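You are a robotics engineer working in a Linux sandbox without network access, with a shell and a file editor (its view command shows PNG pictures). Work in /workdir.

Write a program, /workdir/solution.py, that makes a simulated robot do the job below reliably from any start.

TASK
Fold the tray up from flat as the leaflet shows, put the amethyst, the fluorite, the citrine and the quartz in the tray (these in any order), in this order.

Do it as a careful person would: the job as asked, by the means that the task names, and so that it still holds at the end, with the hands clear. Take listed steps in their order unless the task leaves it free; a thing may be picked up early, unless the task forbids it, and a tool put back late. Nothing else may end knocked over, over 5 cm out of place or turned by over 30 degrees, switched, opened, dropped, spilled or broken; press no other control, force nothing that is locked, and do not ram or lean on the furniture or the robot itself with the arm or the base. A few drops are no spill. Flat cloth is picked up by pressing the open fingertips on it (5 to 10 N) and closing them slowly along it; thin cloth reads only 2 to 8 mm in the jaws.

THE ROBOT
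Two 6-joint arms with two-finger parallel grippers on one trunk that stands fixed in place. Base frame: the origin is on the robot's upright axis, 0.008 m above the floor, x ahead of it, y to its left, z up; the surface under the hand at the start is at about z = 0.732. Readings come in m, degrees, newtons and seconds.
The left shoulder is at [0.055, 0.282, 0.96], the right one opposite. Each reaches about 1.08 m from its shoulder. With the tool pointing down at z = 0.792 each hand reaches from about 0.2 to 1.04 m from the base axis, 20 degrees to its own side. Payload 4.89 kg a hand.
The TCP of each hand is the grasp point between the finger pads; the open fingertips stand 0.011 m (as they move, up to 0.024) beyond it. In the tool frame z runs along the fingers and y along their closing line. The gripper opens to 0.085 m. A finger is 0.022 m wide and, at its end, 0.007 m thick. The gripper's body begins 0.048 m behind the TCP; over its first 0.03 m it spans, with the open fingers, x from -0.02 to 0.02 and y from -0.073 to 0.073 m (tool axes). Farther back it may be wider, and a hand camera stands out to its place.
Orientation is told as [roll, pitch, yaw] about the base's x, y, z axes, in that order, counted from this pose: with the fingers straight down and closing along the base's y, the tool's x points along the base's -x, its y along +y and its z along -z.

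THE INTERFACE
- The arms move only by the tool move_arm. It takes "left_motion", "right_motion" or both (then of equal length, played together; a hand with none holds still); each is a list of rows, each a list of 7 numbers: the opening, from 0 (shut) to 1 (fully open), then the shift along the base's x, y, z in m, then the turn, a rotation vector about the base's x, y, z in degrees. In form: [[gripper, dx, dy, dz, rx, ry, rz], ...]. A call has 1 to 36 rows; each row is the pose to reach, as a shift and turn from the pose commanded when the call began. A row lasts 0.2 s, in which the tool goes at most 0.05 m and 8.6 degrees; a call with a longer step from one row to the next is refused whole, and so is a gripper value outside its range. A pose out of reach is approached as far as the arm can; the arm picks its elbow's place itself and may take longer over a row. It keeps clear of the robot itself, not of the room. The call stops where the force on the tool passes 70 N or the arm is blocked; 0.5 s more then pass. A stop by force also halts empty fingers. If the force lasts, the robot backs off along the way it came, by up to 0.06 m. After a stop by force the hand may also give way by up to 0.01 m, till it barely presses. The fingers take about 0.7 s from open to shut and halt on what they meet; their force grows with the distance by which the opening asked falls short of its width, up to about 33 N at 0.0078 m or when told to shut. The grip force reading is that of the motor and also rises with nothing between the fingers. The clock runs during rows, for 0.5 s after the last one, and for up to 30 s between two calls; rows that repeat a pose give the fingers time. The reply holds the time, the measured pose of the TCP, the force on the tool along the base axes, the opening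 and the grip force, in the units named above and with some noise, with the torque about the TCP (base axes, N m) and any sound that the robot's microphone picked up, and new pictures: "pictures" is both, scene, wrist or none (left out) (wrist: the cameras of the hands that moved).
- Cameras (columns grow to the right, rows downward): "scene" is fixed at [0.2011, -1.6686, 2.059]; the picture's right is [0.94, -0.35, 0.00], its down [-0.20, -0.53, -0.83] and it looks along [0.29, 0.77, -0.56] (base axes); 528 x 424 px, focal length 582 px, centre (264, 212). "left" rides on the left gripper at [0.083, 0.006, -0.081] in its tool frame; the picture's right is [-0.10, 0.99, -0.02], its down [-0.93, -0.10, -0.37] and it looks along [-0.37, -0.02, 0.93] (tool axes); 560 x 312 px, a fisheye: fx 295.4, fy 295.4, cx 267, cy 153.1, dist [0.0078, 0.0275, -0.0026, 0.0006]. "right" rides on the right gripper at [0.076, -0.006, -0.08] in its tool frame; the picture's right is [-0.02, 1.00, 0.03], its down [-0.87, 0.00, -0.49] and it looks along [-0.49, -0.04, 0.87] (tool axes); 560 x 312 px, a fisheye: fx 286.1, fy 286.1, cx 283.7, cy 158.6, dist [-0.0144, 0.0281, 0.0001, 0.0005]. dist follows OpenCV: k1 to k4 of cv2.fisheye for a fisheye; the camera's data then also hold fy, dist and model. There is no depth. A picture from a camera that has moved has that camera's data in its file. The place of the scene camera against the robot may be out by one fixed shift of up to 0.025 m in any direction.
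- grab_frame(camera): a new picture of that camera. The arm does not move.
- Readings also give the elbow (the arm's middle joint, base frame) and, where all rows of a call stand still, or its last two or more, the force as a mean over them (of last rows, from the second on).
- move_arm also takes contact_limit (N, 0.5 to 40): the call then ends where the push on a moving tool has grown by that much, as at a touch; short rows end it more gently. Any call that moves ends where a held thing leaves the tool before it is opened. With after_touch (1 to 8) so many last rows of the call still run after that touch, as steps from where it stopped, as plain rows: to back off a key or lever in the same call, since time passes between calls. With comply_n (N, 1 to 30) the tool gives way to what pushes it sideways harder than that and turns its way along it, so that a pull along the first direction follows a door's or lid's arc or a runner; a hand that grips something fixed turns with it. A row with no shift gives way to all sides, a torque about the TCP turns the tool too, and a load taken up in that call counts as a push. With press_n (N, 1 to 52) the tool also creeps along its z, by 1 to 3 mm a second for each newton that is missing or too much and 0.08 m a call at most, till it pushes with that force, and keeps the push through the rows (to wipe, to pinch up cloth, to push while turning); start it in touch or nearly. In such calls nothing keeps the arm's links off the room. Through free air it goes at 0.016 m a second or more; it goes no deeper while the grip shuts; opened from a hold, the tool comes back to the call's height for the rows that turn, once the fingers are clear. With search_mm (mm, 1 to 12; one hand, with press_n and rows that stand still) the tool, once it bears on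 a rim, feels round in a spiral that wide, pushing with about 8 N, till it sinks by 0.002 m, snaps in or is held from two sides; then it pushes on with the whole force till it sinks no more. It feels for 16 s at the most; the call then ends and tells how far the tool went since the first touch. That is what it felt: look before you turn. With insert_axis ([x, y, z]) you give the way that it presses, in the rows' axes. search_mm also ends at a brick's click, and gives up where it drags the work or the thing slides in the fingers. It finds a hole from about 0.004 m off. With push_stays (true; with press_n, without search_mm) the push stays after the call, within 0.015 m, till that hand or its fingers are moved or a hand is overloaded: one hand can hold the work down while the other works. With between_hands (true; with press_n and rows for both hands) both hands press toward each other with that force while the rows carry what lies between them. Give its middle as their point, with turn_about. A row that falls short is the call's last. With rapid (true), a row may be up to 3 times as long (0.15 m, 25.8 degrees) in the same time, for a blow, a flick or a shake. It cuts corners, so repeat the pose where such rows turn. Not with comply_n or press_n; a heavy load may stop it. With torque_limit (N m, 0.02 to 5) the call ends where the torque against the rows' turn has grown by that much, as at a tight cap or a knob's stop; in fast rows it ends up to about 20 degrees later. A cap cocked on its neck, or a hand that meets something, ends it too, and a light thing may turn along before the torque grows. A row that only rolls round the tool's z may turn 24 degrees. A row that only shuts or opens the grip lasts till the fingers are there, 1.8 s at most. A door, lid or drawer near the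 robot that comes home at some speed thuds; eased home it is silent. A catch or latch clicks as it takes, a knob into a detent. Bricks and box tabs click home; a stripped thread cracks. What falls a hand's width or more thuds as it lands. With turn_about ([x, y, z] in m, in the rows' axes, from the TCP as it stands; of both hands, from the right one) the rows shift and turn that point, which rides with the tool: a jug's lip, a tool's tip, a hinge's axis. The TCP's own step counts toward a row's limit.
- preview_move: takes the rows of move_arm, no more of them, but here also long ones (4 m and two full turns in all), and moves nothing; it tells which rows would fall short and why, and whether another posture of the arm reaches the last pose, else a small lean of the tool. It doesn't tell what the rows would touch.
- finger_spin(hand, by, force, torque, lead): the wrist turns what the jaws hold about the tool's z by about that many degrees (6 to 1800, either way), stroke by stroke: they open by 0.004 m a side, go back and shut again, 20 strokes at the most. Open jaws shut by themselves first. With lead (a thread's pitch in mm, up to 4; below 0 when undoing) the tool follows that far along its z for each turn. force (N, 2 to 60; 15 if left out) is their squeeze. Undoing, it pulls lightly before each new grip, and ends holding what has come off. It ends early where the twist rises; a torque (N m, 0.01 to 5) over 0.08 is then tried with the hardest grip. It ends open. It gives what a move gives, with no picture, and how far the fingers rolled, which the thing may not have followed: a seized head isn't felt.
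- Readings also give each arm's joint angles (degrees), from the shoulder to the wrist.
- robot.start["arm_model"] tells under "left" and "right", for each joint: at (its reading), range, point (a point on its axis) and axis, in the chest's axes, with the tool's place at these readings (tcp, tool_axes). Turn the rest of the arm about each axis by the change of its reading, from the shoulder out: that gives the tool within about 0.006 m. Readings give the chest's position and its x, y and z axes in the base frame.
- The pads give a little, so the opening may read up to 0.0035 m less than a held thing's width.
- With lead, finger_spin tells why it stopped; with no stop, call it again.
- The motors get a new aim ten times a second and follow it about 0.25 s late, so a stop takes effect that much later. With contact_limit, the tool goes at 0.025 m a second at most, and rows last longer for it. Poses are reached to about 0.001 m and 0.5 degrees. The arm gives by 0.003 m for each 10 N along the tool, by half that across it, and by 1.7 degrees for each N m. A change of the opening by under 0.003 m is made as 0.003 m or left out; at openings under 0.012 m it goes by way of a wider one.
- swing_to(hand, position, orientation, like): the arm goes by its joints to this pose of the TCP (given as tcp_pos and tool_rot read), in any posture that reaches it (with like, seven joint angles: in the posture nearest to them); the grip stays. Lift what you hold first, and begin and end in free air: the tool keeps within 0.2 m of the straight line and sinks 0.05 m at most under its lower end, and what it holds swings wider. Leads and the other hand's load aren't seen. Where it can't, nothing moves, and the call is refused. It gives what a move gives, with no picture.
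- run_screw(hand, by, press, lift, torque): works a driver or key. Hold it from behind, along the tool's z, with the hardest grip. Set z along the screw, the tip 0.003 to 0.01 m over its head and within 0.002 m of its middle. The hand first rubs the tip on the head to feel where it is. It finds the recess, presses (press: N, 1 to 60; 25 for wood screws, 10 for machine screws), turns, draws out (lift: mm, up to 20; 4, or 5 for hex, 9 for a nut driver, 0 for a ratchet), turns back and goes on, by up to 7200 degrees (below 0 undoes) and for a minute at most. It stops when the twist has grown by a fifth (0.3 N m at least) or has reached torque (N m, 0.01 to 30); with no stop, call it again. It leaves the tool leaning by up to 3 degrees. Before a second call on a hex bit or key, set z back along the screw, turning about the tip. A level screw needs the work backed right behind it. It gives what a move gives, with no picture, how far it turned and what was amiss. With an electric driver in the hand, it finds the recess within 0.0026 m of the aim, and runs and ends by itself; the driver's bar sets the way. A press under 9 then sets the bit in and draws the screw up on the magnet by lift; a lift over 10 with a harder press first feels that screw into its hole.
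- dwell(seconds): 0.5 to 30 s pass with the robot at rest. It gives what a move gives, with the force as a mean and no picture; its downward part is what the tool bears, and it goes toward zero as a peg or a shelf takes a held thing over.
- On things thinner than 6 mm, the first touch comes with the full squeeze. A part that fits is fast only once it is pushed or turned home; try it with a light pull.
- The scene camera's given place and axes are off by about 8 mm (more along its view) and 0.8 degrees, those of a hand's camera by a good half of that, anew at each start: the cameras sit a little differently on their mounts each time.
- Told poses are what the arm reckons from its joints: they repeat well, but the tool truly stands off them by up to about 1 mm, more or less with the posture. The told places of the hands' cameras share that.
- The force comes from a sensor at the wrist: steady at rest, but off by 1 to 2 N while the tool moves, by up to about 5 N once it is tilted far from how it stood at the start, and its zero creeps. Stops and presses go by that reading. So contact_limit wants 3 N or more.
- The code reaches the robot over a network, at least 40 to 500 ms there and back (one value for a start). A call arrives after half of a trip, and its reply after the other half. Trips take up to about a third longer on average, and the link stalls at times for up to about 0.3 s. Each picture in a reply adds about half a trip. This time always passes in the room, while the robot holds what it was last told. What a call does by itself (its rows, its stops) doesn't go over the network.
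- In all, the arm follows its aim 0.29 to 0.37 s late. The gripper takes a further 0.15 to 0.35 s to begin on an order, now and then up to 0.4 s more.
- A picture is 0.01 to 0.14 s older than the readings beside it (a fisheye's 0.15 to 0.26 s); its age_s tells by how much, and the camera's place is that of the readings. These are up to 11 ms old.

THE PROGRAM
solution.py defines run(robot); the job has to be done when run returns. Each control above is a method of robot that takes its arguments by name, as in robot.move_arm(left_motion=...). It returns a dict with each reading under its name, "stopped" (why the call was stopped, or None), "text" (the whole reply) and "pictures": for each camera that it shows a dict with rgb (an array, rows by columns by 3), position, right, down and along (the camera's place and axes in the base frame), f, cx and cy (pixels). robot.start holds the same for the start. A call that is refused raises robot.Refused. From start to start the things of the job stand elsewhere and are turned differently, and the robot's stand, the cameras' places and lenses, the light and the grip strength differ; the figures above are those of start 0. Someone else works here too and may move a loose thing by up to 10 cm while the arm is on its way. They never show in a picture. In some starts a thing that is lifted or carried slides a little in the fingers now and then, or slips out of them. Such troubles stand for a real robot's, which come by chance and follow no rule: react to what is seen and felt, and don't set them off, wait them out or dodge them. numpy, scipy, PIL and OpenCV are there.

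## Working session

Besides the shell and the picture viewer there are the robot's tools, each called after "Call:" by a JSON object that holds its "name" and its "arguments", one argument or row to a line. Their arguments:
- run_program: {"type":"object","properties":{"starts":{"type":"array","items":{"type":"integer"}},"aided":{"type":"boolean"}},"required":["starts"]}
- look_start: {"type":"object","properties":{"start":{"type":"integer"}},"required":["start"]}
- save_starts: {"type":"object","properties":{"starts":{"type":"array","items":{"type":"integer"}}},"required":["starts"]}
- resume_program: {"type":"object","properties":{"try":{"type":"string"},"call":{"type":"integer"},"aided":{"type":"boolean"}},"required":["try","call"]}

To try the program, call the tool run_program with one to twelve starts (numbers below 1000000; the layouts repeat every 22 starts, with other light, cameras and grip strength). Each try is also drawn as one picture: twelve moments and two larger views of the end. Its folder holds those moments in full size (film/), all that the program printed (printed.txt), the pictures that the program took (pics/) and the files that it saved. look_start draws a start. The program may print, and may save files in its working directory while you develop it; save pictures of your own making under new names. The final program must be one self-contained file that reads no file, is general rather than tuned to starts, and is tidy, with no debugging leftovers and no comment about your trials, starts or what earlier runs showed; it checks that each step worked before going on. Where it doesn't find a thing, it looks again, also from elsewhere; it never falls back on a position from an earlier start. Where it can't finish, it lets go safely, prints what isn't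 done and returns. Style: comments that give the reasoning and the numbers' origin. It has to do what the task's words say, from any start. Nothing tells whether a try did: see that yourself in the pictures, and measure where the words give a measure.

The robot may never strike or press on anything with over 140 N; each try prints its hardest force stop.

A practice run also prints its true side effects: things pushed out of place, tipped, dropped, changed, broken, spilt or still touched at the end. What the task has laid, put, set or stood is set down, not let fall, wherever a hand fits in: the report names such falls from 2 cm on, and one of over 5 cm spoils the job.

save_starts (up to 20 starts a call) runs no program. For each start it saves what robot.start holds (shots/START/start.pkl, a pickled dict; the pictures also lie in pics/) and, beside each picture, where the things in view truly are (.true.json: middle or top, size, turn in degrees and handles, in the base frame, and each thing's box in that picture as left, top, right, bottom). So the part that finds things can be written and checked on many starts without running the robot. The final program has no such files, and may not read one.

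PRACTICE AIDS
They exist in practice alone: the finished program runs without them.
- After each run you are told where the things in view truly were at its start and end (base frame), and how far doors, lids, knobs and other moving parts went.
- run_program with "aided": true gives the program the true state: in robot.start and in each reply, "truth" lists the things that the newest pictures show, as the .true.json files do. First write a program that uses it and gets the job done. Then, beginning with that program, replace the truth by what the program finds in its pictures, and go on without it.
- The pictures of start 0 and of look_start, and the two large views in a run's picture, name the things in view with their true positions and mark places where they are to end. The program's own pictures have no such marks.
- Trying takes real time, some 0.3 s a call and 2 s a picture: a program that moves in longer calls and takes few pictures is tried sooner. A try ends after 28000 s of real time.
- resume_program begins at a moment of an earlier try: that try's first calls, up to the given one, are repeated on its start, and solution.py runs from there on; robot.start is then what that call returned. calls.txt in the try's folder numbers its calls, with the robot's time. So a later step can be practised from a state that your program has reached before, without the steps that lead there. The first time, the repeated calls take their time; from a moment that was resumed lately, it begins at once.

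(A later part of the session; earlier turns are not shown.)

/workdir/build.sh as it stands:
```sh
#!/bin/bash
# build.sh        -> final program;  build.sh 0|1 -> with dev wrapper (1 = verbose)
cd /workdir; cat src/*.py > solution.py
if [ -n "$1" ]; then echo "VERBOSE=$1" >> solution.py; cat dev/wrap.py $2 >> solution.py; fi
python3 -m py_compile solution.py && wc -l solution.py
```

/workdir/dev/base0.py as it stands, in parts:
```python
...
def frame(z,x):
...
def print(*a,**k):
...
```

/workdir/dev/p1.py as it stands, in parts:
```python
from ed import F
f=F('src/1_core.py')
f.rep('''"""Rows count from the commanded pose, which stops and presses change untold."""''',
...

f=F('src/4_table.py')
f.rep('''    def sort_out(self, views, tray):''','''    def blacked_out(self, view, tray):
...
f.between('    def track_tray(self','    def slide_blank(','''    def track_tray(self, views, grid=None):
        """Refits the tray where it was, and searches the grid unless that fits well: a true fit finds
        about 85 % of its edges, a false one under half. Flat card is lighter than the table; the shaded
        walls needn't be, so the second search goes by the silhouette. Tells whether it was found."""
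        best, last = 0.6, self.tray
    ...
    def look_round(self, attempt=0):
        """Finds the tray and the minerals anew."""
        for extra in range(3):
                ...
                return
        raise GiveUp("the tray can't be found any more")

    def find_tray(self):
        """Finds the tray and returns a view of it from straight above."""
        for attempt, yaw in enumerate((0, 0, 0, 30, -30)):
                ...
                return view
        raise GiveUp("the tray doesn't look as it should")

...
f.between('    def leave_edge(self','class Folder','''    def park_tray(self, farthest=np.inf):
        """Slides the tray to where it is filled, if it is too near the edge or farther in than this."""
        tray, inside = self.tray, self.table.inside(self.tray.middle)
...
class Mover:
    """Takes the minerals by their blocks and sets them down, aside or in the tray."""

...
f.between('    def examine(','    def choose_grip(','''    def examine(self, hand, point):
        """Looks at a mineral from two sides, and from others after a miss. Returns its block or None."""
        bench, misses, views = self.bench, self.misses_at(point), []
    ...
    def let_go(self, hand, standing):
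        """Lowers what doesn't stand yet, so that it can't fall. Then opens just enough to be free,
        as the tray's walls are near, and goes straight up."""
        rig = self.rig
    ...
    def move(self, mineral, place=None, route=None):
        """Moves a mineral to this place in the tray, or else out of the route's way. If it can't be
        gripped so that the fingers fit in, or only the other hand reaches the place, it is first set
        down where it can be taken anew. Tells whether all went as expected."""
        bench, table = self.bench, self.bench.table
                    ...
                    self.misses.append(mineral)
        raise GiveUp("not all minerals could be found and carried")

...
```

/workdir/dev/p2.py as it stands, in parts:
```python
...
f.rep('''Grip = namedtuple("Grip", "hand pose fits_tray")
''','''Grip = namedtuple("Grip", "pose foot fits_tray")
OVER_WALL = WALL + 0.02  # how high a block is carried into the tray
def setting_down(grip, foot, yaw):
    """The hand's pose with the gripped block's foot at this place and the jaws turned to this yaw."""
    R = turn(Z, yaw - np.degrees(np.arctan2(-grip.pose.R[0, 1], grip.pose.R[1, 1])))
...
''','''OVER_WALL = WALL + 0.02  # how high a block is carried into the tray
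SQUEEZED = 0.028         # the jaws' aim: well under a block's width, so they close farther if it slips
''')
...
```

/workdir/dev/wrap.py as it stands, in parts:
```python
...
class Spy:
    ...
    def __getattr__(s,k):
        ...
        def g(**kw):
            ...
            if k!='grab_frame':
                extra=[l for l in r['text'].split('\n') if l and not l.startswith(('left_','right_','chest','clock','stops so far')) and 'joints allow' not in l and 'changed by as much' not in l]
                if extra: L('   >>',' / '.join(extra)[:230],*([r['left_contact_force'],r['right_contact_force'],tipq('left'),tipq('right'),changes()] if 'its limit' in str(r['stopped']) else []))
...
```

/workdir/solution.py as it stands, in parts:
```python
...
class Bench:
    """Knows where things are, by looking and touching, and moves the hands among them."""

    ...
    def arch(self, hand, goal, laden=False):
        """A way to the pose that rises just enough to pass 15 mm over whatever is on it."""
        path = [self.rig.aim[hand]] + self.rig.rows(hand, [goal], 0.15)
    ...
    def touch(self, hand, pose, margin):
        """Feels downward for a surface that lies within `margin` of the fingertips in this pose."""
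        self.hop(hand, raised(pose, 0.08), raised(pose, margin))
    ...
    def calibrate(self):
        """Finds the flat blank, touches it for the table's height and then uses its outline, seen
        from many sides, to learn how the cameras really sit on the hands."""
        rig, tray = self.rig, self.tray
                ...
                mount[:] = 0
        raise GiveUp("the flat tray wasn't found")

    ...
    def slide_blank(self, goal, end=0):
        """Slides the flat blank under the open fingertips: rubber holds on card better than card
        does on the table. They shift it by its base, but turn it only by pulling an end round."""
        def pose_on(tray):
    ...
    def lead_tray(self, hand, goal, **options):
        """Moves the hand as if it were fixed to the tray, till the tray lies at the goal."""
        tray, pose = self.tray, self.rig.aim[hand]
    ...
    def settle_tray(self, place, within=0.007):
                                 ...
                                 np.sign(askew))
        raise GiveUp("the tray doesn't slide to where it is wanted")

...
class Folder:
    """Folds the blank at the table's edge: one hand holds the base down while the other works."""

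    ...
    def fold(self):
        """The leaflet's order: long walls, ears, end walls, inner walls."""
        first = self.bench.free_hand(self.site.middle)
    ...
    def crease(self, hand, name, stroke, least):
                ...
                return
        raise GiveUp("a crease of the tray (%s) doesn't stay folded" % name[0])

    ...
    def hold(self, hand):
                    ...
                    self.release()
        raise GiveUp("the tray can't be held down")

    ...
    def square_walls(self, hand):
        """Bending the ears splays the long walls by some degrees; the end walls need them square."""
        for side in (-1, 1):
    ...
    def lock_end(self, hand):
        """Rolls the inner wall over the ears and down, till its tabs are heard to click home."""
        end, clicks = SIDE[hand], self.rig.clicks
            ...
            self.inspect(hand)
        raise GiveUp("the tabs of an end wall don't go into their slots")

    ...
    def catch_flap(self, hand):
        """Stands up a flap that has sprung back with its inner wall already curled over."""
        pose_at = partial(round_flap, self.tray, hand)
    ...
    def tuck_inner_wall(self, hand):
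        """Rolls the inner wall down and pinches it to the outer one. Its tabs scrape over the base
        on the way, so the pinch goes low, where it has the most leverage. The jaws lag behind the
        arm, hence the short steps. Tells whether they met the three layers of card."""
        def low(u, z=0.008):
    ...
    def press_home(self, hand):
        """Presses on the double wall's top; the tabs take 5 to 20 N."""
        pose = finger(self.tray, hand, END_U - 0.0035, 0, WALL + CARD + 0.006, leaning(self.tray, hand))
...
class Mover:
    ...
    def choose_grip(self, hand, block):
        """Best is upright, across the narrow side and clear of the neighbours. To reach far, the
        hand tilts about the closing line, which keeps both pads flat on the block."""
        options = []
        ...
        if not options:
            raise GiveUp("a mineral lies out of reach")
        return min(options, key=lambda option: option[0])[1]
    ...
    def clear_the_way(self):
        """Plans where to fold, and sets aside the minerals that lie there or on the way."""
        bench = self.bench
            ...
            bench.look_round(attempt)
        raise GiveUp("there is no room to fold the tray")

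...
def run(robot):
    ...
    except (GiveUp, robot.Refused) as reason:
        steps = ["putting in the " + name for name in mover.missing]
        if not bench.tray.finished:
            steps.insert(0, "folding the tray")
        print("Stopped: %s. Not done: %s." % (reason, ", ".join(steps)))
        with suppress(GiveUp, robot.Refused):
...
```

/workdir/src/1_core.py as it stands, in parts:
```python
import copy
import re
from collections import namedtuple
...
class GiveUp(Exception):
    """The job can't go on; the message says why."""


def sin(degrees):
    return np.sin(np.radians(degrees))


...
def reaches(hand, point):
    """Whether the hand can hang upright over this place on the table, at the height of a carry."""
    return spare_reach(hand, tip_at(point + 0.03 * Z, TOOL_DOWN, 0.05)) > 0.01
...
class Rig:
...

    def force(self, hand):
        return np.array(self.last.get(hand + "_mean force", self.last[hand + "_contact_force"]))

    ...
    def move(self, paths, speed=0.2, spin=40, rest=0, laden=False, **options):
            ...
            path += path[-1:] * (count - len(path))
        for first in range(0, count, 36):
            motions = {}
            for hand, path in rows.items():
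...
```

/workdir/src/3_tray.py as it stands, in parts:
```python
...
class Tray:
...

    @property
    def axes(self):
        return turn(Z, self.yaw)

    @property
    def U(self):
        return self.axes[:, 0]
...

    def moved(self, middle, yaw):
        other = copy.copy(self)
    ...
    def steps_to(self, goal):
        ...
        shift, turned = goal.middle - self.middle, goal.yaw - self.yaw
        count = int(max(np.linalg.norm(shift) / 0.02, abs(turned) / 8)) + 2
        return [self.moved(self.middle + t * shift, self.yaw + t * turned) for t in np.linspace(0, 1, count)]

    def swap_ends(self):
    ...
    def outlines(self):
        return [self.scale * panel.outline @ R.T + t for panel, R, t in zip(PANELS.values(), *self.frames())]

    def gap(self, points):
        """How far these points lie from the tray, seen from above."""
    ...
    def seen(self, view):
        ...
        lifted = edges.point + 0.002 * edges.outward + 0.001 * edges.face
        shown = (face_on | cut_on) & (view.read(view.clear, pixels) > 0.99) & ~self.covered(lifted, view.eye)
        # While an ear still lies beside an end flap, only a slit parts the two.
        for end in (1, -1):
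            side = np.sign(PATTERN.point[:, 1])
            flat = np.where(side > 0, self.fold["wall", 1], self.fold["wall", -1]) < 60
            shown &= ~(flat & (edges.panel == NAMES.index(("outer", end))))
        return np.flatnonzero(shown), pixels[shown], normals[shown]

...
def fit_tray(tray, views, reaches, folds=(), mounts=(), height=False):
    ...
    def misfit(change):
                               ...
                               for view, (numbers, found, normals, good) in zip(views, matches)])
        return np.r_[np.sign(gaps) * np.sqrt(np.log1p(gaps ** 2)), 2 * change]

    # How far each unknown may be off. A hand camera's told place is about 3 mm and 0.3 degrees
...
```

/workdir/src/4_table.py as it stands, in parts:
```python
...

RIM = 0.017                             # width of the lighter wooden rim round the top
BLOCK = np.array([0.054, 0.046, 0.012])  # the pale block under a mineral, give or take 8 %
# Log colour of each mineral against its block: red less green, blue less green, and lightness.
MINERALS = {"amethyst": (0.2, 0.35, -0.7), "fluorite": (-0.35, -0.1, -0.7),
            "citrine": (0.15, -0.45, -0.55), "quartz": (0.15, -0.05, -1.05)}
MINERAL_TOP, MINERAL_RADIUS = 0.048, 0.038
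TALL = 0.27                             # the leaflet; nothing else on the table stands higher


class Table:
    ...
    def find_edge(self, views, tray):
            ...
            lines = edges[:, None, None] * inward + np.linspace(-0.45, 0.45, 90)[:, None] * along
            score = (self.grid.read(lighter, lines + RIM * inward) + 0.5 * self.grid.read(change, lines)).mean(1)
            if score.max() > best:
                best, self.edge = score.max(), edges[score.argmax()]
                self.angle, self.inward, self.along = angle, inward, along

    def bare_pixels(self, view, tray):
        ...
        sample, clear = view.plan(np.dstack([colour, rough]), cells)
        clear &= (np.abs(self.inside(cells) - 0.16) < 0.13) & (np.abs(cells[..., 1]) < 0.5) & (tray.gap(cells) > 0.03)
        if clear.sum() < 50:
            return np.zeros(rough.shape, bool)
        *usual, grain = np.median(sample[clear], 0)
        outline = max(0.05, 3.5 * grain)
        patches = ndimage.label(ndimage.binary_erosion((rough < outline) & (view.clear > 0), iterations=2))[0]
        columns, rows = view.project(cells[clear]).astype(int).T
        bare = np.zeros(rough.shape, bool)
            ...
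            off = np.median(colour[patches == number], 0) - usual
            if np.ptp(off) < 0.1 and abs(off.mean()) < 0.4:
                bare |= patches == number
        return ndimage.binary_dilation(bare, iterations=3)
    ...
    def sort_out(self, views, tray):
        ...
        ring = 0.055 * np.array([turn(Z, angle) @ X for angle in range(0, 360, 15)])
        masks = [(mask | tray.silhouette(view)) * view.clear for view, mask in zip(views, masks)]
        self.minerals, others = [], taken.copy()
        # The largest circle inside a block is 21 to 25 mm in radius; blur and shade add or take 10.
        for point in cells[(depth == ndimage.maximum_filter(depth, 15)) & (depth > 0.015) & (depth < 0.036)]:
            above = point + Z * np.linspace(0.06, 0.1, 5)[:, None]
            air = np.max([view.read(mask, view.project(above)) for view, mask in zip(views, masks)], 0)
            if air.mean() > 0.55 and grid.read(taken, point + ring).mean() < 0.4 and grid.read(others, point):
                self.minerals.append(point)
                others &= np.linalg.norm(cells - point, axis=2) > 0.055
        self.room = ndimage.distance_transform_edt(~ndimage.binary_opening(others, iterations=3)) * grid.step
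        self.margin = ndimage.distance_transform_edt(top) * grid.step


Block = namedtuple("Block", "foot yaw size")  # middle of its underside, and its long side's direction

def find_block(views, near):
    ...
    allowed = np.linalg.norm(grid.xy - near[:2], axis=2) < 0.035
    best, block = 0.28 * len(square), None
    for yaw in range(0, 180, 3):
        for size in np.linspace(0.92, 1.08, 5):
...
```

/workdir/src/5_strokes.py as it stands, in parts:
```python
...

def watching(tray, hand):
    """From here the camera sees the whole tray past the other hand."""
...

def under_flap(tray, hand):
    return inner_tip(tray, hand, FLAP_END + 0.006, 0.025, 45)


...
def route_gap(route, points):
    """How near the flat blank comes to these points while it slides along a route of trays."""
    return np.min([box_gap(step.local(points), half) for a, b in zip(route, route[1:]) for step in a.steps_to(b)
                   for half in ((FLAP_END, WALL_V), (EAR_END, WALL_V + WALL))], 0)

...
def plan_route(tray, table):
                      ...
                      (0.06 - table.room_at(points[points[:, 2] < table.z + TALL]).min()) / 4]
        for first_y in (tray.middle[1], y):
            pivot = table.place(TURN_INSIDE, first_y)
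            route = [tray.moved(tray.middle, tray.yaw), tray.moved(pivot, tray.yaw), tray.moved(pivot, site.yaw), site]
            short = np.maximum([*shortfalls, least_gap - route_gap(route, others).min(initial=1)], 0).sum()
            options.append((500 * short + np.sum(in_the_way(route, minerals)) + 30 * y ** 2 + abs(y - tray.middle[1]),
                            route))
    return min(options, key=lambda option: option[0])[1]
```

```bash
cd /workdir && cp -r src tmp/src_045 && cd dev && cat > p3.py <<'E'
from ed import F
f=F('src/1_core.py')
f.rep('import copy\n','''"""Folds a card tray up from its flat blank and puts four minerals into it.

1. The hand cameras find the blank, the table's front edge, the minerals and all that has to be
   kept clear of. A touch gives the table's height.
2. No finger gets under card that lies on a table. So the blank is slid to the table's edge, where
   its flaps overhang; minerals that are in the way are set aside first.
3. One hand holds the base down while the other folds in the leaflet's order: long walls, ears,
   end walls, inner walls. The camera checks each fold, and the tabs have to be heard to click.
4. The tray is slid back from the edge. Each mineral is taken by its block, lowered into the tray
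   by touch, and then looked for there.

Lengths are in m, angles in degrees and forces in N; places are in the robot's base frame.
"""
import copy
''')
f.rep('''def sin(degrees):''','''# ---------------------------------------------------------------- the arms

def sin(degrees):''')
f.rep('''"""Whether the hand can hang upright over this place on the table, at the height of a carry."""''',
      '''"""Whether the hand can hang upright over this place on the table."""''')
f.rep('''    def force(self, hand):
''','''    def force(self, hand):
''')
f.rep('''        for first in range(0, count, 36):
''','''        for first in range(0, count, 36):  # a call takes 36 rows at most
''')

f=F('src/3_tray.py')
f.rep('''        count = int(max(np.linalg.norm(shift) / 0.02, abs(turned) / 8)) + 2
        return [self.moved(self.middle + t * shift, self.yaw + t * turned) for t in np.linspace(0, 1, count)]
''','''        shares = np.linspace(0, 1, int(max(np.linalg.norm(shift) / 0.02, abs(turned) / 8)) + 2)
        return [self.moved(self.middle + t * shift, self.yaw + t * turned) for t in shares]
''')
f.rep('''        return [self.scale * panel.outline @ R.T + t for panel, R, t in zip(PANELS.values(), *self.frames())]
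''','''        return [self.scale * panel.outline @ R.T + t
                for panel, R, t in zip(PANELS.values(), *self.frames())]
''')
f.rep('''        shown = (face_on | cut_on) & (view.read(view.clear, pixels) > 0.99) & ~self.covered(lifted, view.eye)
        # While an ear still lies beside an end flap, only a slit parts the two.
        for end in (1, -1):
            side = np.sign(PATTERN.point[:, 1])
            flat = np.where(side > 0, self.fold["wall", 1], self.fold["wall", -1]) < 60
            shown &= ~(flat & (edges.panel == NAMES.index(("outer", end))))
''','''        shown = (face_on | cut_on) & (view.read(view.clear, pixels) > 0.99)
        shown &= ~self.covered(lifted, view.eye)
        # While an ear still lies beside an end flap, only a slit parts the two.
        flat = np.where(PATTERN.point[:, 1] > 0, self.fold["wall", 1], self.fold["wall", -1]) < 60
        for end in (1, -1):
            shown &= ~(flat & (edges.panel == NAMES.index(("outer", end))))
''')
f.rep('''    def moved(self, middle, yaw):''','''    @property
    def standing_wall(self):
        """The side (1 or -1) of a long wall that is steep enough to be pinched from above, or 0."""
        return next((side for side in (1, -1) if self.fold["wall", side] > 60), 0)

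    def moved(self, middle, yaw):''')
f.rep('''        return np.r_[np.sign(gaps) * np.sqrt(np.log1p(gaps ** 2)), 2 * change]
''','''        return np.r_[np.sign(gaps) * np.sqrt(np.log1p(gaps ** 2)), 2 * change]  # strays count little
''')

f=F('src/4_table.py')
f.rep('''RIM = 0.017                             # width''','''RIM = 0.017                              # width''')
f.rep('''MINERAL_TOP, MINERAL_RADIUS = 0.048, 0.038
TALL = 0.27                             # the leaflet; nothing else on the table stands higher
''','')
f.rep('''# Log colour of each''','''MINERAL_RADIUS = 0.038                   # half the largest block's diagonal
MINERAL_TOP = 0.048                      # the highest crystals
TALL = 0.27                              # the leaflet; nothing else on the table stands higher
# Log colour of each''')
f.rep('''            score = (self.grid.read(lighter, lines + RIM * inward) + 0.5 * self.grid.read(change, lines)).mean(1)
            if score.max() > best:
                best, self.edge = score.max(), edges[score.argmax()]
                self.angle, self.inward, self.along = angle, inward, along
''','''            score = (self.grid.read(lighter, lines + RIM * inward)
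                     + 0.5 * self.grid.read(change, lines)).mean(1)
            if score.max() > best:
                best, self.edge, self.angle, self.inward = score.max(), edges[score.argmax()], angle, inward
''')
f.rep('''        clear &= (np.abs(self.inside(cells) - 0.16) < 0.13) & (np.abs(cells[..., 1]) < 0.5) & (tray.gap(cells) > 0.03)
''','''        clear &= (self.inside(cells) > 0.03) & (self.inside(cells) < 0.29)  # between rim and leaflet
        clear &= (np.abs(cells[..., 1]) < 0.5) & (tray.gap(cells) > 0.03)
''')
f.rep('''        outline = max(0.05, 3.5 * grain)
        patches = ndimage.label(ndimage.binary_erosion((rough < outline) & (view.clear > 0), iterations=2))[0]
''','''        smooth = (rough < max(0.05, 3.5 * grain)) & (view.clear > 0)
        patches = ndimage.label(ndimage.binary_erosion(smooth, iterations=2))[0]
''')
f.rep('''            if np.ptp(off) < 0.1 and abs(off.mean()) < 0.4:
''','''            if np.ptp(off) < 0.1 and abs(off.mean()) < 0.4:  # shade changes lightness, but hardly hue
''')
f.between('        # The largest circle inside','        self.margin =','''        # The largest circle inside a block is 21 to 25 mm in radius; blur and shade add or take 10.
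        middles = (depth == ndimage.maximum_filter(depth, 15)) & (depth > 0.015) & (depth < 0.036)
        for point in cells[middles]:
            above = point + Z * np.linspace(0.06, 0.1, 5)[:, None]
            air = np.max([view.read(mask, view.project(above)) for view, mask in zip(views, masks)], 0)
            stands_free = grid.read(taken, point + ring).mean() < 0.4
            if air.mean() > 0.55 and stands_free and grid.read(others, point):
                self.minerals.append(point)
                others &= np.linalg.norm(cells - point, axis=2) > 0.055
        others = ndimage.binary_opening(others, iterations=3)
        self.room = ndimage.distance_transform_edt(~others) * grid.step
''')
f.rep('''    best, block = 0.28 * len(square), None
''','''    best, block = 0.28 * len(square), None  # a block scores 0.4 a point or more, the bare top 0.15
''')

f=F('src/5_strokes.py')
f.rep('''    return np.min([box_gap(step.local(points), half) for a, b in zip(route, route[1:]) for step in a.steps_to(b)
                   for half in''','''    steps = [step for a, b in zip(route, route[1:]) for step in a.steps_to(b)]
    return np.min([box_gap(step.local(points), half) for step in steps
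                   for half in''')
f.between('        for first_y in (tray.middle[1], y):',None,'''        for first_y in (tray.middle[1], y):
            pivot = table.place(TURN_INSIDE, first_y)
            route = [tray.moved(tray.middle, tray.yaw), tray.moved(pivot, tray.yaw),
                     tray.moved(pivot, site.yaw), site]
            short = np.maximum([*shortfalls, least_gap - route_gap(route, others).min(initial=1)], 0).sum()
            # One more mineral to move weighs as much as 2 mm of missing room, or 0.18 m off the middle.
            cost = np.sum(in_the_way(route, minerals)) + 500 * short + 30 * y ** 2 + abs(y - tray.middle[1])
            options.append((cost, route))
    return min(options, key=lambda option: option[0])[1]
''')
f.rep('''def under_flap(tray, hand):
''','''def under_flap(tray, hand):
    """Just outside and below the end of a flap that has been lifted off the table."""
''')
f.rep('''def watching(tray, hand):''','''def waiting(tray, hand):
    """Out of the other hand's way and sight."""
    return finger(tray, hand, 0.2, 0, 0.15, leaning(tray, hand, 20))


def watching(tray, hand):''')
E
python3 p3.py && cd .. && cat > src/6_job.py <<'E'


# ---------------------------------------------------------------- looking, and moving the tray

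class Bench:
    """Knows where things are, by looking and touching, and moves the hands among them."""

    def __init__(self, robot):
        self.rig = Rig(robot)
        self.tray = Tray(0.74)  # a table's usual height, till the cameras and a touch tell better
        self.table = None

    def obstacles(self, points):
        """(level distance, height) for each thing. The tall ones come first and get 30 mm more,
        as they may overhang their feet."""
        table = self.table
        found = [(table.room_at(points) - 0.03, TALL),
                 (self.tray.gap(points), np.max(np.concatenate(self.tray.outlines())[:, 2]) - table.z)]
        return found + [(np.linalg.norm((points - mineral)[:, :2], axis=1) - MINERAL_RADIUS, MINERAL_TOP)
                        for mineral in table.minerals]

    def arch(self, hand, goal, laden=False):
        """A way to the pose that rises just enough to pass 15 mm over whatever is on it."""
        path = [self.rig.aim[hand]] + self.rig.rows(hand, [goal], 0.15)
        load = np.array([turn(Z, angle) @ (MINERAL_RADIUS, 0, -0.005) for angle in range(0, 360, 30)])
        bodies = [np.r_[body(hand, pose), fingertips(pose) + load * laden] for pose in path]
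        # A hand that starts or ends beside something tall only has to come no nearer to it.
        ends = np.r_[bodies[0], bodies[-1]]
        beside = self.obstacles(ends)[0][0][ends[:, 2] < self.table.z + TALL].min(initial=0.018) - 0.003
        heights = []
        for pose, points in zip(path, bodies):
            lifts = [self.table.z + top + 0.015 - points[gaps < (beside if top == TALL else 0.015), 2]
                     for gaps, top in self.obstacles(points)]
            heights.append(pose.p[2] + np.concatenate(lifts).max(initial=0))
        # Up one step early, down one step late, and no dips in between.
        heights = ndimage.maximum_filter1d(heights, 3, mode="nearest")
        heights = np.minimum(np.maximum.accumulate(heights), np.maximum.accumulate(heights[::-1])[::-1])
        path = [raised(pose, z - pose.p[2]) for pose, z in zip(path, heights)]
        return [within_reach(hand, pose, 0.005) for pose in path] + [goal]

    def hop(self, hand, goal, *then):
        self.rig.travel({hand: self.arch(hand, within_reach(hand, goal)) + list(then)})

    def rise(self, hand, height=0.11):
        """Straight up, till the fingertips are so high over the table: by default, above any flap."""
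        pose = self.rig.aim[hand]
        lift = self.tray.middle[2] + height - fingertips(pose)[2]
        if lift > 0:
            self.rig.travel({hand: [within_reach(hand, raised(pose, lift), 0.005)]})

    def aloft(self, hand, x=0.6, y=0.45):
        """An upright pose above everything on the table; by default out at the hand's own side."""
        return Pose(np.array([x, SIDE[hand] * y, self.tray.middle[2] + TALL + 0.09]), TOOL_DOWN, 0.0)

    def withdraw(self, hands=HANDS):
        paths = {}
        for hand in hands:
            self.rise(hand)
            pose, rest = self.rig.aim[hand], self.aloft(hand)
            if np.linalg.norm(pose.p - rest.p) > 0.03:
                paths[hand] = [within_reach(hand, raised(pose, rest.p[2] - pose.p[2])), rest]
        if paths:
            self.rig.travel(paths)

    def free_hand(self, point, hands=HANDS):
        """The hand whose shoulder is nearest this place, with the other one out of its way. Near
        the middle, the one that is there already wins."""
        def distance(hand):
            return np.linalg.norm(point - [shoulder(hand), self.rig.aim[hand].p], axis=1) @ (1, 0.05)

        hand = min(hands, key=distance)
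        self.withdraw([OTHER[hand]])
        return hand

    def survey(self, attempt):
        """Six pictures from above, so far apart that what one thing hides in one shows in another.
        Each further attempt takes them from other places."""
        self.withdraw()
        views, shift = [], 0.04 * (0, 1, -1)[attempt % 3]
        for x, y in ((0.76, 0.45), (0.79, 0.17), (0.62, 0.2)):
            self.rig.travel({hand: [within_reach(hand, self.aloft(hand, x + shift, y + abs(shift)))]
                             for hand in HANDS})
            views += [self.rig.look(hand) for hand in HANDS]
        self.withdraw()
        return views

    def over_tray(self, hand, yaw):
        """A view from 0.22 m up, where the flat blank just fits into the picture beside the fingers."""
        R = turn(Z, yaw) @ TOOL_DOWN
        self.hop(hand, tip_at(self.tray.middle + 0.22 * Z + 0.05 * R[:, 0], R))
        return self.rig.look(hand)

    def touch(self, hand, pose, margin):
        """Feels downward for a surface that lies within `margin` of the fingertips in this pose."""
        self.hop(hand, raised(pose, 0.08), raised(pose, margin))
        return self.rig.go(hand, [raised(pose, -margin)], speed=0.01, contact_limit=3)

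    def calibrate(self):
        """Finds the flat blank, touches it for the table's height and then uses its outline, seen
        from many sides, to learn how the cameras really sit on the hands."""
        rig, tray = self.rig, self.tray
        mounts = list(rig.mount.values())
        for attempt in range(4):
            views = self.survey(attempt)
            search_tray(tray, views, Grid(*WORKSPACE, 0.005))
            # Till the cameras are calibrated, up to half of the edges may be missed.
            if not np.nanmean(fit_tray(tray, views, (0.015, 0.01), height=True)) > 0.4:
                continue
            self.table = Table(views, tray)
            toucher = self.free_hand(tray.middle)
            for hand in (OTHER[toucher], toucher):
                self.withdraw([OTHER[hand]])
                views += [self.over_tray(hand, yaw) for yaw in (-40, 40)]
            if not self.touch(toucher, within_reach(toucher, tip_at(tray.middle, TOOL_DOWN)), 0.035):
                continue
            tray.middle[2] = rig.tip(toucher)[2] - CARD
            self.rise(toucher)
            if np.nanmin(fit_tray(tray, views, (0.015, 0.006, 0.003), mounts=mounts)) > 0.8:
                self.table = Table(views, tray)
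                return
            for mount in mounts:
                mount[:] = 0
        raise GiveUp("the flat tray wasn't found")

    def track_tray(self, views, grid=None):
        """Refits the tray where it was, and searches the grid unless that fits well: a true fit finds
        about 85 % of its edges, a false one under half. Flat card is lighter than the table; shaded
        walls needn't be, so a second search goes by the silhouette. Tells whether it was found."""
        best, last = 0.6, self.tray
        for search in (None, "light", "silhouette") if grid else (None,):
            tray = copy.deepcopy(last)
            if search == "light":
                search_tray(tray, views, grid)
            elif search == "silhouette":
                search_tray(tray, [self.table.blacked_out(view, tray) for view in views], grid)
            share = np.nanmean(fit_tray(tray, views, (0.012, 0.006, 0.003), folds=tray.loose()))
            if share > best:
                best, self.tray = share, tray
            if best > 0.78:
                break
        return self.tray is not last

    def look_round(self, attempt=0):
        """Finds the tray and the minerals anew."""
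        for extra in range(3):
            views = self.survey(attempt + extra)
            if self.track_tray(views, Grid(*WORKSPACE, 0.004)):
                self.table.sort_out(views, self.tray)
                return
        raise GiveUp("the tray can't be found any more")

    def find_tray(self):
        """Finds the tray and returns a view of it from straight above."""
        for attempt, yaw in enumerate((0, 0, 0, 30, -30)):
            expected = self.tray.middle
            view = self.over_tray(self.free_hand(expected), yaw)
            if not self.track_tray([view], Grid(expected, 0.36, 0.004)):
                self.look_round(attempt)
            elif np.linalg.norm(self.tray.middle - expected) < 0.04:
                return view
        raise GiveUp("the tray doesn't look as it should")

    def slide_blank(self, goal, end=0):
        """Slides the flat blank under the open fingertips: rubber holds on card better than card
        does on the table. They shift it by its base, but turn it only by pulling an end round."""
        rig, tray = self.rig, self.tray
        pose = tip_at(tray.at(end * (END_U + TOP_U) / 2, -0.012, 0.008),
                      turn(Z, 90 * end) @ leaning(tray, "left"), JAW)
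        hand = self.free_hand(pose.p)
        self.hop(hand, raised(pose, 0.05))
        if not rig.go(hand, [within_reach(hand, pose)], speed=0.025, contact_limit=8):
            rig.go(hand, [rig.aim[hand]], rest=6, press_n=12, push_stays=True)
            self.lead_tray(hand, goal, speed=0.05, spin=20, press_n=12)
        self.rise(hand)

    def shift_by_wall(self, goal):
        """Moves the tray over the table by a long wall that stands, pinched from above. The wrist
        starts a quarter turn against the way that it will go."""
        rig, tray, side = self.rig, self.tray, self.tray.standing_wall
        hand = self.free_hand(tray.middle)
        out, up = behind(tray.fold["wall", side], 0.022, 0)
        R = (turn(tray.U, side * (tray.fold["wall", side] - 90))
             @ turn(Z, -90 if goal.yaw > tray.yaw else 90) @ leaning(tray, hand))
        wide, shut = (tip_at(tray.at(0, side * (WALL_V + out), up), R, width) for width in (0.03, 0.0))
        self.hop(hand, raised(wide, 0.045))
        if not rig.go(hand, [wide], speed=0.025, contact_limit=5):
            rig.go(hand, [shut], speed=0.005, rest=4)
            self.lead_tray(hand, goal, speed=0.06, spin=30)
            rig.go(hand, [rig.aim[hand]._replace(width=wide.width)], rest=4)
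        self.rise(hand)

    def lead_tray(self, hand, goal, **options):
        """Moves the hand as if it were fixed to the tray, till the tray lies at the goal."""
        tray, pose = self.tray, self.rig.aim[hand]
        self.rig.go(hand, [Pose(step.at(*tray.local(pose.p)), step.axes @ tray.axes.T @ pose.R, pose.width)
                           for step in tray.steps_to(goal)], rest=2, **options)
        tray.middle, tray.yaw = goal.middle.copy(), goal.yaw
        if not 0 <= tray.yaw < 180:
            tray.swap_ends()

    def settle_tray(self, place, within=0.007):
        """Brings the tray to this place, looking again after each move. Along the table's edge it
        may be twice as far off."""
        for _ in range(10):
            self.find_tray()
            tray = self.tray
            off, askew = np.linalg.norm(place.local(tray.middle) * (0.5, 1, 0)), place.yaw - tray.yaw
            if off < within and abs(askew) < 2.5:  # which is 9 mm at the blank's ends
                return
            if tray.standing_wall:
                self.shift_by_wall(place)
            elif off > 0.025 or abs(askew) < 2.5:
                self.slide_blank(tray.moved(place.middle, tray.yaw))
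            else:  # by the end that lies farther from the edge; the blank follows by four fifths
                pull = np.clip(1.25 * askew + np.sign(askew), -50, 50)
                self.slide_blank(tray.moved(tray.middle, tray.yaw + pull), np.sign(askew))
        raise GiveUp("the tray doesn't slide to where it is wanted")

    def park_tray(self, farthest=np.inf):
        """Slides the tray to where it is filled, if it is too near the edge or farther in than this."""
        tray, inside = self.tray, self.table.inside(self.tray.middle)
        if not FILL_INSIDE - 0.035 < inside < farthest:
            shift = (FILL_INSIDE - inside) * self.table.inward
            self.settle_tray(tray.moved(tray.middle + shift, tray.yaw), within=0.02)


# ---------------------------------------------------------------- folding

# The least angles at which the creases have to rest: the long walls and ears near enough to square
# for an end to close over them, and the end flaps high enough for a finger to get beneath.
ENOUGH = {"wall": 76, "ear": 70, "outer": 22}


class Folder:
    """Folds the blank at the table's edge: one hand holds the base down while the other works."""

    def __init__(self, bench, site):
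        self.bench, self.rig, self.site = bench, bench.rig, site
        self.holder = None

    @property
    def tray(self):
        return self.bench.tray

    def fold(self):
        """The leaflet's order: long walls, ears, end walls, inner walls."""
        first = self.bench.free_hand(self.site.middle)
        second = OTHER[first]
        self.crease(first, ("wall", 1), self.bend_wall)
        self.turn_round()
        self.crease(first, ("wall", 1), self.bend_wall)
        for hand in (first, second):
            for side in (1, -1):
                self.crease(hand, ("ear", SIDE[hand], side), partial(self.turn_ear, side))
        self.square_walls(second)
        for hand in (second, first):
            self.crease(hand, ("outer", SIDE[hand]), self.lift_flap)
        for hand in (first, second):
            self.lock_end(hand)
        self.release()

    def crease(self, hand, name, stroke):
        """Makes the stroke till the camera sees that the crease stays folded."""
        for _ in range(4):
            self.hold(OTHER[hand])
            with suppress(StrokeStopped):
                stroke(hand)
            self.bench.rise(hand)
            self.inspect(hand, name)
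            if self.tray.fold[name] >= ENOUGH[name[0]]:
                return
        raise GiveUp("a crease of the tray (%s) doesn't stay folded" % name[0])

    def inspect(self, hand, name=None):
        """Looks where the tray lies and how far this crease stands. Tells whether it still lies firm
        with its flaps' corners over the edge; if not, puts it back."""
        bench = self.bench
        if not self.holder:
            bench.hop(OTHER[hand], waiting(self.tray, OTHER[hand]))
        bench.hop(hand, watching(self.tray, hand))
        view = self.rig.look(hand)
        if name:
            search_crease(self.tray, view, name)
        if bench.track_tray([view]):
            overhang = [-bench.table.inside(self.tray.at(u, 0.055, 0)) for u in (-0.18, 0.18)]
            if min(overhang) > 0.004 and bench.table.inside(self.tray.middle) > 0.02:
                return True
        self.release()
        bench.settle_tray(self.site)
        return False

    def hold(self, hand):
        """Presses the base down. A long wall takes about 7 N to bend and levers the base up, so the
        hand then presses hard and leans out of the way. Later it presses less and stands more
        upright in the middle, to stay clear of the ends."""
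        walls_up = self.tray.fold["wall", 1] >= ENOUGH["wall"]
        u, lean, force = (0.01, 20, 25) if walls_up else (0.045, 33, 40)
        for _ in range(4):
            if self.holder == hand:
                return
            self.release()
            if not self.inspect(OTHER[hand]):
                continue
            pose = finger(self.tray, hand, u, 0, 0.009, leaning(self.tray, hand, lean))
            self.bench.hop(hand, raised(pose, 0.08))
            self.holder = hand
            if not self.rig.go(hand, [pose], speed=0.025, contact_limit=8):
                self.rig.go(hand, [pose], rest=7, press_n=force, push_stays=True, insert_axis=[0, 0, -1])
            if self.inspect(OTHER[hand]):
                off = self.tray.local(self.rig.tip(hand)) - (SIDE[hand] * u, 0, CARD)
                if np.linalg.norm(off) > 0.01 or self.rig.force(hand)[2] < force / 2:
                    self.release()
        raise GiveUp("the tray can't be held down")

    def release(self):
        if self.holder:
            self.bench.rise(self.holder)
            self.holder = None

    def push(self, hand, poses, speed, **options):
        if self.rig.go(hand, poses, speed=speed, **options):
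            raise StrokeStopped

    def bend_wall(self, hand):
        """Bends the overhanging long wall up and over; any farther would bend its ears back. It is
        held there till the crease has set, and then eased back."""
        pose_at = partial(wall_pose, self.tray, hand)
        self.bench.hop(hand, raised(pose_at(-22, 0.065), 0.1), pose_at(-22, 0.065))
        self.push(hand, [pose_at(-32, 0.044)] + [pose_at(angle) for angle in range(-16, 155, 10)], 0.035)
        self.rig.dwell(15)
        self.push(hand, [pose_at(angle) for angle in range(130, 50, -15)], 0.1)

    def turn_round(self):
        """Brings the other long wall to the table's edge."""
        self.release()
        for _ in range(3):
            self.bench.shift_by_wall(self.site.moved(self.site.middle, self.site.yaw + 180))
            self.bench.settle_tray(self.site)
            if self.tray.standing_wall == -1:
                return
        raise GiveUp("the tray can't be turned round")

    def turn_ear(self, side, hand):
        """Comes down well outside the ear, which leans out with its wall, and sweeps it inward."""
        pose_at = partial(ear_pose, self.tray, hand, side)
        outside = finger(self.tray, hand, 0.13, side * 0.125, 0.013, pose_at(0).R)
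        self.bench.hop(hand, raised(outside, 0.07), outside)
        self.push(hand, [pose_at(angle) for angle in range(-10, 171, 10)], 0.05, rest=2)
        self.push(hand, [pose_at(angle) for angle in range(155, 60, -15)], 0.1)

    def square_walls(self, hand):
        """Bending the ears splays the long walls by some degrees; the end walls need them square."""
        self.hold(OTHER[hand])
        for side in (-1, 1):
            outside, square = (finger(self.tray, hand, 0.07, side * (WALL_V + FINGER + gap), 0.035,
                                      leaning(self.tray, hand, 22)) for gap in (0.026, -0.002))
            self.bench.hop(hand, raised(outside, 0.05), outside)
            self.rig.go(hand, [square, square, square, outside], speed=0.04)
            self.bench.rise(hand, 0.085)

    def lift_flap(self, hand):
        """Stands the end flap up from beneath its overhanging corner. It sinks back halfway."""
        pose_at = partial(flap_pose, self.tray, hand)
        self.bench.hop(hand, raised(pose_at(-8, -0.012), 0.1), pose_at(-8, -0.012))
        self.push(hand, [pose_at(angle) for angle in range(-10, 85, 9)], 0.06, rest=2)
        self.push(hand, [pose_at(angle) for angle in (70, 55, 40, 30)] + [pose_at(30, -0.025)], 0.1)

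    def lock_end(self, hand):
        """Rolls the inner wall over the ears and down, till its tabs are heard to click home."""
        end, clicks = SIDE[hand], self.rig.clicks
        for stand_up in [self.tip_inner_wall] + 3 * [self.catch_flap]:
            self.hold(OTHER[hand])
            with suppress(StrokeStopped):
                stand_up(hand)
                if self.tuck_inner_wall(hand):
                    self.press_home(hand)
            self.bench.rise(hand)
            if self.rig.clicks > clicks:
                self.tray.lock(end)
                return
            # Let go unlocked, each crease springs back by nearly half.
            self.tray.fold.update({("outer", end): 52, ("top", end): 57, ("inner", end): 32})
            self.inspect(hand)
        raise GiveUp("the tabs of an end wall don't go into their slots")

    def tip_inner_wall(self, hand):
        """The shut fingers stand the flap up and tip its inner wall over. Once the creases have set,
        the jaws open so that one finger stays on it while the other steps outside the end wall."""
        at = partial(inner_tip, self.tray, hand)
        self.bench.hop(hand, at(FLAP_END + 0.026, 0.1, 45), under_flap(self.tray, hand))
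        self.push(hand, [at(*on_inner_wall(angle, angle - 85, 0.006), np.interp(angle, (20, 90), (45, 35)))
                         for angle in range(20, 91, 10)], 0.06)
        self.push(hand, [at(*on_inner_wall(91, tipped), np.interp(tipped, (0, 75), (35, 17)))
                         for tipped in range(15, 76, 10)], 0.03)
        self.rig.dwell(10)
        opening = [at(*on_inner_wall(84, 73), 17, width) for width in np.linspace(0, 0.05, 13)]
        self.push(hand, opening, 0.02, rest=2)
        self.push(hand, [astride(self.tray, hand, 81)], 0.02)

    def catch_flap(self, hand):
        """Stands up a flap that has sprung back with its inner wall already curled over."""
        pose_at = partial(round_flap, self.tray, hand)
        outside = pose_at(40)._replace(p=pose_at(40).p - 0.03 * pose_at(40).R[:, 2])
        self.bench.hop(hand, raised(outside, 0.08), outside)
        self.push(hand, [pose_at(angle) for angle in range(40, 86, 9)], 0.04, rest=1)

    def tuck_inner_wall(self, hand):
        """Rolls the inner wall down and pinches it to the outer one. Its tabs scrape over the base
        on the way, so the pinch goes low, where it has the most leverage. The jaws lag behind the
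        arm, hence the short steps. Tells whether they met the three layers of card."""
        def low(u, z=0.008):
            return inner_tip(tray, hand, u, z, 0, END_U + 0.001 - u)

        rig, tray = self.rig, self.tray
        steps = [[astride(tray, hand, max(90, tipped - 9)), astride(tray, hand, tipped)]
                 for tipped in range(90, 151, 20)]
        steps += [[low(0.074, 0.021)], [low(0.068)]] + [[low(u)] for u in np.linspace(0.074, 0.094, 6)]
        steps += [[finger(tray, hand, END_U - 0.0035, 0, 0.008, leaning(tray, hand))] * 3]
        for poses in steps:
            # Scraping card may jolt the hand; only a stop that drives it off its way ends the stroke.
            stopped = rig.go(hand, poses, speed=0.02, rest=2)
            if stopped and np.linalg.norm(rig.aim[hand].p - poses[-1].p) > 0.006:
                break
        pinched = abs(rig.measured(hand).width - (INNER_U - TOP_U + CARD)) < 0.004
        rig.go(hand, [rig.aim[hand]._replace(width=0.035)], rest=4)
        self.bench.rise(hand, 0.075)
        return pinched

    def press_home(self, hand):
        """Presses on the double wall's top; the tabs take 5 to 20 N."""
        pose = finger(self.tray, hand, END_U - 0.0035, 0, WALL + CARD + 0.006, leaning(self.tray, hand))
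        self.rig.travel({hand: [raised(pose, 0.02)] * 4 + [pose]})  # the jaws shut before it goes down
        for force in (8, 20):
            self.rig.go(hand, [self.rig.aim[hand]], rest=7, press_n=force, push_stays=True)


# ---------------------------------------------------------------- carrying the minerals

Grip = namedtuple("Grip", "pose foot fits_tray")
LIFT = 0.018             # a block is carried low, so that it comes to no harm if it slips
OVER_WALL = WALL + 0.02  # and this high into the tray
SQUEEZED = 0.028         # the jaws' aim: well under a block's width, so they close farther if it slips
# Where the blocks go in the tray (u, v): two by two, with room for a finger on both sides of each.
PLACES = [(u, v) for u in (-0.037, 0.037) for v in (-0.032, 0.032)]


def setting_down(grip, foot, yaw):
    """The hand's pose with the gripped block's foot at this place and the jaws turned to this yaw."""
    R = turn(Z, yaw - np.degrees(np.arctan2(-grip.pose.R[0, 1], grip.pose.R[1, 1])))
    return Pose(foot + R @ (grip.pose.p - grip.foot), R @ grip.pose.R, SQUEEZED)


class Mover:
    """Takes the minerals by their blocks and sets them down, aside or in the tray."""

    def __init__(self, bench):
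        self.bench, self.rig = bench, bench.rig
        self.contents = []  # (u, v) of the minerals seen in the tray
        self.names = []     # their names, and that of the one last reached for
        self.misses = []    # where reaching for a mineral came to nothing

    @property
    def missing(self):
        return [name for name in MINERALS if name not in self.names[:len(self.contents)]]

    @property
    def located(self):
        return len(self.contents) + len(self.bench.table.minerals)

    def misses_at(self, point):
        return sum(np.linalg.norm(point - miss) < 0.03 for miss in self.misses)

    def examine(self, hand, point):
        """Looks at a mineral from two sides, and from others after a miss. Returns its block or None."""
        bench, misses, views = self.bench, self.misses_at(point), []
        for yaw in (-55, 55) if misses % 2 else (-25, 25):
            for tilt in range(0, 45, 3):
                R = turn(np.cross(point - shoulder(hand), Z), tilt) @ turn(Z, yaw) @ TOOL_DOWN
                if spare_reach(hand, tip_at(point + 0.06 * Z, R)) > 0.015:
                    break
            bench.hop(hand, tip_at(point - R @ (0.02, 0, 0.11), R, 0.075))
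            views.append(self.rig.look(hand))
            views[-1].clear *= ~bench.tray.silhouette(views[-1])
        block = find_block(views, point)
        if misses >= 2 and self.located <= len(MINERALS):
            # By the count this is a mineral, so it may have toppled: the jaws go round it wide open.
            block = Block(point, 50 * misses, (JAW - 0.02) / BLOCK[1])
        if block:
            self.names[len(self.contents):] = [name_mineral(views[-1], block, self.missing)]
        return block

    def choose_grip(self, hand, block):
        """Best is upright, across the narrow side and clear of the neighbours. To reach far, the
        hand tilts about the closing line, which keeps both pads flat on the block."""
        options = []
        for quarter in range(4):
            yaw, width = wrap(block.yaw + 90 * quarter, 360), block.size * BLOCK[1 - quarter % 2]
            if abs(yaw) > 140:  # going there and on by the shorter way could wind the wrist up
                continue
            for tilt in sorted(range(-44, 45, 4), key=abs):
                R = turn(Z, yaw) @ turn(Y, tilt) @ TOOL_DOWN
                pose = tip_at(block.foot + Z * (0.003 + FINGER * abs(sin(tilt))), R, width)
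                if spare_reach(hand, raised(pose, 0.03)) > 0.012:
                    points = body(hand, pose._replace(width=min(width + 0.02, JAW)))
                    heights = points[:, 2] - block.foot[2]
                    gap = min(gaps[heights < top - 0.003].min(initial=0.01)
                              for gaps, top in self.bench.obstacles(points))
                    fits_tray = quarter % 2 == 0 and abs(tilt) <= 12
                    # In degrees of tilt: 30 for a second grip, 1.5 a mm too near, 5 a mm too low.
                    cost = (abs(tilt) + (yaw / 30) ** 2 + 30 * (not fits_tray)
                            - 1500 * gap - 5000 * min(heights.min() + 0.003, 0))
                    options.append((cost, Grip(pose, block.foot, fits_tray)))
                    break
        if not options:
            raise GiveUp("a mineral lies out of reach")
        return min(options, key=lambda option: option[0])[1]

    def holding(self, hand):
        return self.rig.aim[hand].width < SQUEEZED + 0.002 < self.rig.measured(hand).width

    def take(self, hand, pose):
        """Goes down with 10 mm to spare on each side, grips the block and lifts it a little.
        Tells whether it is still held as it was gripped."""
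        rig, wide = self.rig, pose._replace(width=min(pose.width + 0.02, JAW))
        self.bench.hop(hand, raised(wide, 0.06))
        if not rig.go(hand, [wide], speed=0.025, contact_limit=6):
            rig.go(hand, [pose._replace(width=w) for w in np.linspace(wide.width, SQUEEZED, 6)], rest=3)
        gripped = rig.measured(hand).width
        if self.holding(hand):
            rig.go(hand, [raised(rig.aim[hand], LIFT)], speed=0.04, rest=1, laden=True)
        return self.holding(hand) and abs(rig.measured(hand).width - gripped) < 0.003

    def carry(self, hand, goal, height):
        """Carries the block to this height over its goal and lowers it by touch. Tells whether it
        stands: it may have slid down 20 mm in the fingers, but an earlier touch is a wall or a mineral."""
        rig, way = self.rig, self.bench.arch(hand, raised(goal, height), laden=True)
        if rig.go(hand, way, speed=0.15, rest=1, laden=True) or not self.holding(hand):
            return False
        if not rig.go(hand, [raised(goal, 0.006)], speed=0.025, contact_limit=4, laden=True):
            rig.go(hand, [raised(goal, -0.004)], speed=0.008, contact_limit=3, laden=True)
        return self.holding(hand) and rig.measured(hand).p[2] < goal.p[2] + 0.025

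    def let_go(self, hand, standing):
        """Lowers what doesn't stand yet, so that it can't fall. Then opens just enough to be free,
        as the tray's walls are near, and goes straight up."""
        rig = self.rig
        if self.holding(hand) and not standing:
            rig.go(hand, [raised(rig.aim[hand], self.bench.table.z - rig.tip(hand)[2])],
                   speed=0.015, contact_limit=3, laden=True)
        width = max(rig.aim[hand].width, rig.measured(hand).width + 0.008)
        rig.go(hand, [rig.aim[hand]._replace(width=min(width, JAW))], rest=3)
        rig.go(hand, [within_reach(hand, raised(rig.aim[hand], 0.05), 0.005)], speed=0.06)
        self.bench.rise(hand)

    def free_spot(self, hands, near, route):
        """The nearest place with room for an open hand round it, in easy reach of these hands and
        clear of the work on the tray."""
        table = self.bench.table
        spots = table.grid.at(table.z)[::4, ::4].reshape(-1, 3)
        wanted = [table.room_at(spots) - 0.13,
                  work_gap(route, spots) - 0.085 if route else self.bench.tray.gap(spots) - 0.1]
        wanted += [np.linalg.norm(spots - mineral, axis=1) - 0.115 for mineral in table.minerals]
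        # Upright, a hand reaches 0.92 m from its shoulder.
        needed = [0.88 - np.linalg.norm((spots - shoulder(hand))[:, :2], axis=1) for hand in hands]
        needed.append(table.grid.read(table.margin, spots) - 0.04)
        shortfall = -np.minimum(wanted, 0).sum(0) - 5 * np.minimum(needed, 0).sum(0)
        return spots[np.argmin(np.linalg.norm(spots - near, axis=1) + 20 * shortfall)]

    def free_place(self, mineral):
        """Where in the tray this mineral goes: to its own end and the back row first. Blocks need
        50 mm between their middles across the tray, and 66 along it with a finger between them."""
        def merit(place):
            room = min([1] + [np.max(np.abs(other - place) / (0.066, 0.05)) for other in self.contents])
            return room + 2 * place[0] * np.sign(self.bench.tray.local(mineral)[0]) - 0.2 * place[1]

        return self.bench.tray.at(*max(PLACES, key=merit), CARD)

    def move(self, mineral, place=None, route=None):
        """Moves a mineral to this place in the tray, or else out of the route's way. If it can't be
        gripped so that the fingers fit in, or only the other hand reaches the place, it is first set
        down where it can be taken anew. Tells whether all went as expected."""
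        bench, table = self.bench, self.bench.table
        placers = [hand for hand in HANDS if route or reaches(hand, place)]
        hand = bench.free_hand(mineral, [hand for hand in placers if reaches(hand, mineral)] or HANDS)
        block = self.examine(hand, mineral)
        if not block:
            return False
        table.minerals = [other for other in table.minerals if other is not mineral]
        grip = self.choose_grip(hand, block)
        goal = None if route else setting_down(grip, place, bench.tray.yaw - 90)
        direct = goal and grip.fits_tray and spare_reach(hand, raised(goal, OVER_WALL)) > 0.004
        taken = self.take(hand, grip.pose)
        placed, aside = taken and direct and self.carry(hand, goal, OVER_WALL), False
        if taken and not placed and self.holding(hand):
            spot = self.free_spot([hand] if hand in placers else HANDS, mineral, route)
            aside = self.carry(hand, setting_down(grip, spot, 0), LIFT)
            table.minerals.append(spot)
        self.let_go(hand, placed or aside)
        return placed if direct else aside

    def clear_the_way(self):
        """Plans where to fold, and sets aside the minerals that lie there or on the way."""
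        bench = self.bench
        bench.find_tray()
        for attempt in range(8):
            route = plan_route(bench.tray, bench.table)
            blocking = [mineral for mineral in bench.table.minerals if in_the_way(route, mineral)]
            if not blocking:
                return route
            for mineral in blocking:
                if not self.move(mineral, route=route):
                    self.misses.append(mineral)
                    break
            bench.look_round(attempt)
        raise GiveUp("there is no room to fold the tray")

    def fill(self):
        """The left hand's minerals, then the right one's, the nearest first; whatever has given
        trouble waits till last. What counts as done is what the camera then sees in the tray."""
        def order(point):
            return self.misses_at(point), point[1] < 0, bench.tray.gap(point)

        bench, as_expected = self.bench, True
        for attempt in range(24):
            view = bench.find_tray()
            self.contents = minerals_in(bench.tray, view)
            bench.park_tray(FILL_INSIDE + 0.035 if self.missing else np.inf)
            if not self.missing:
                return
            if not as_expected or self.located < len(MINERALS):
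                bench.look_round(attempt)
            as_expected = False
            if bench.table.minerals:
                mineral = min(bench.table.minerals, key=order)
                as_expected = self.move(mineral, self.free_place(mineral))
                if not as_expected:
                    self.misses.append(mineral)
        raise GiveUp("not all minerals could be found and carried")


# ---------------------------------------------------------------- the job

def run(robot):
    bench = Bench(robot)
    mover = Mover(bench)
    try:
        bench.calibrate()
        *_, squared, site = mover.clear_the_way()
        bench.settle_tray(squared, within=0.025)
        bench.settle_tray(site)
        Folder(bench, site).fold()
        mover.fill()
    except (GiveUp, robot.Refused) as reason:
        steps = ["putting in the " + name for name in mover.missing]
        if not bench.tray.finished:
            steps.insert(0, "folding the tray")
        print("Stopped: %s. Not done: %s." % (reason, ", ".join(steps)))
        with suppress(GiveUp, robot.Refused):  # nothing is left in a hand or hanging over the edge
            for hand in filter(mover.holding, HANDS):
                mover.let_go(hand, standing=False)
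            if bench.table:
                bench.park_tray()
    with suppress(GiveUp, robot.Refused):
        bench.withdraw()
E
cd dev && python3 - <<'E'
from ed import F
f=F('src/1_core.py')
f.rep('''    """The job can't go on; the message says why."""
''','''    """The job can't go on; the message says why."""


class StrokeStopped(Exception):
    """A folding stroke met too much force."""
''')
E
cd .. && ./build.sh 1 && awk 'length>108 {print FILENAME":"FNR": "$0}' src/*.py
```

```text
1683 solution.py
```

```bash
cd /workdir && sed -i 's/takes about 7 N to bend/takes about 6 N to bend/' src/6_job.py && sed -i "s/and 'changed by as much' not in l\]/and 'changed by as much' not in l and 'hardest press' not in l]/" dev/wrap.py && ./build.sh 1 && python3 - <<'E'
import ast,collections,glob
src=''.join(open(f).read() for f in sorted(glob.glob('/workdir/src/*.py')))
t=ast.parse(src); used=collections.Counter()
for n in ast.walk(t):
    if isinstance(n,ast.Name) and isinstance(n.ctx,ast.Load): used[n.id]+=1
    if isinstance(n,ast.Attribute) and isinstance(n.ctx,ast.Load): used[n.attr]+=1
for n in ast.walk(t):
    if isinstance(n,(ast.FunctionDef,ast.ClassDef)) and not used[n.name]: print('unused def',n.name)
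    if isinstance(n,ast.Name) and isinstance(n.ctx,ast.Store) and not used[n.id] and n.id!='_': print('unused',n.id)
    if isinstance(n,ast.Attribute) and isinstance(n.ctx,ast.Store) and not used[n.attr]: print('unused attr',n.attr)
    if isinstance(n,ast.FunctionDef):
        loads={m.id for m in ast.walk(n) if isinstance(m,ast.Name) and isinstance(m.ctx,ast.Load)}
        for a in n.args.args:
            if a.arg not in loads and a.arg!='self': print('unused arg',n.name,a.arg)
        for m in ast.walk(n):
            if isinstance(m,ast.Name) and isinstance(m.ctx,ast.Store) and m.id not in loads and m.id!='_': print('unused local',n.name,m.id)
E
```

```text
1683 solution.py
unused def run
unused def __init__
unused def __init__
unused def __init__
unused def __init__
unused def __init__
unused def __init__
unused def __init__
unused def __init__
```

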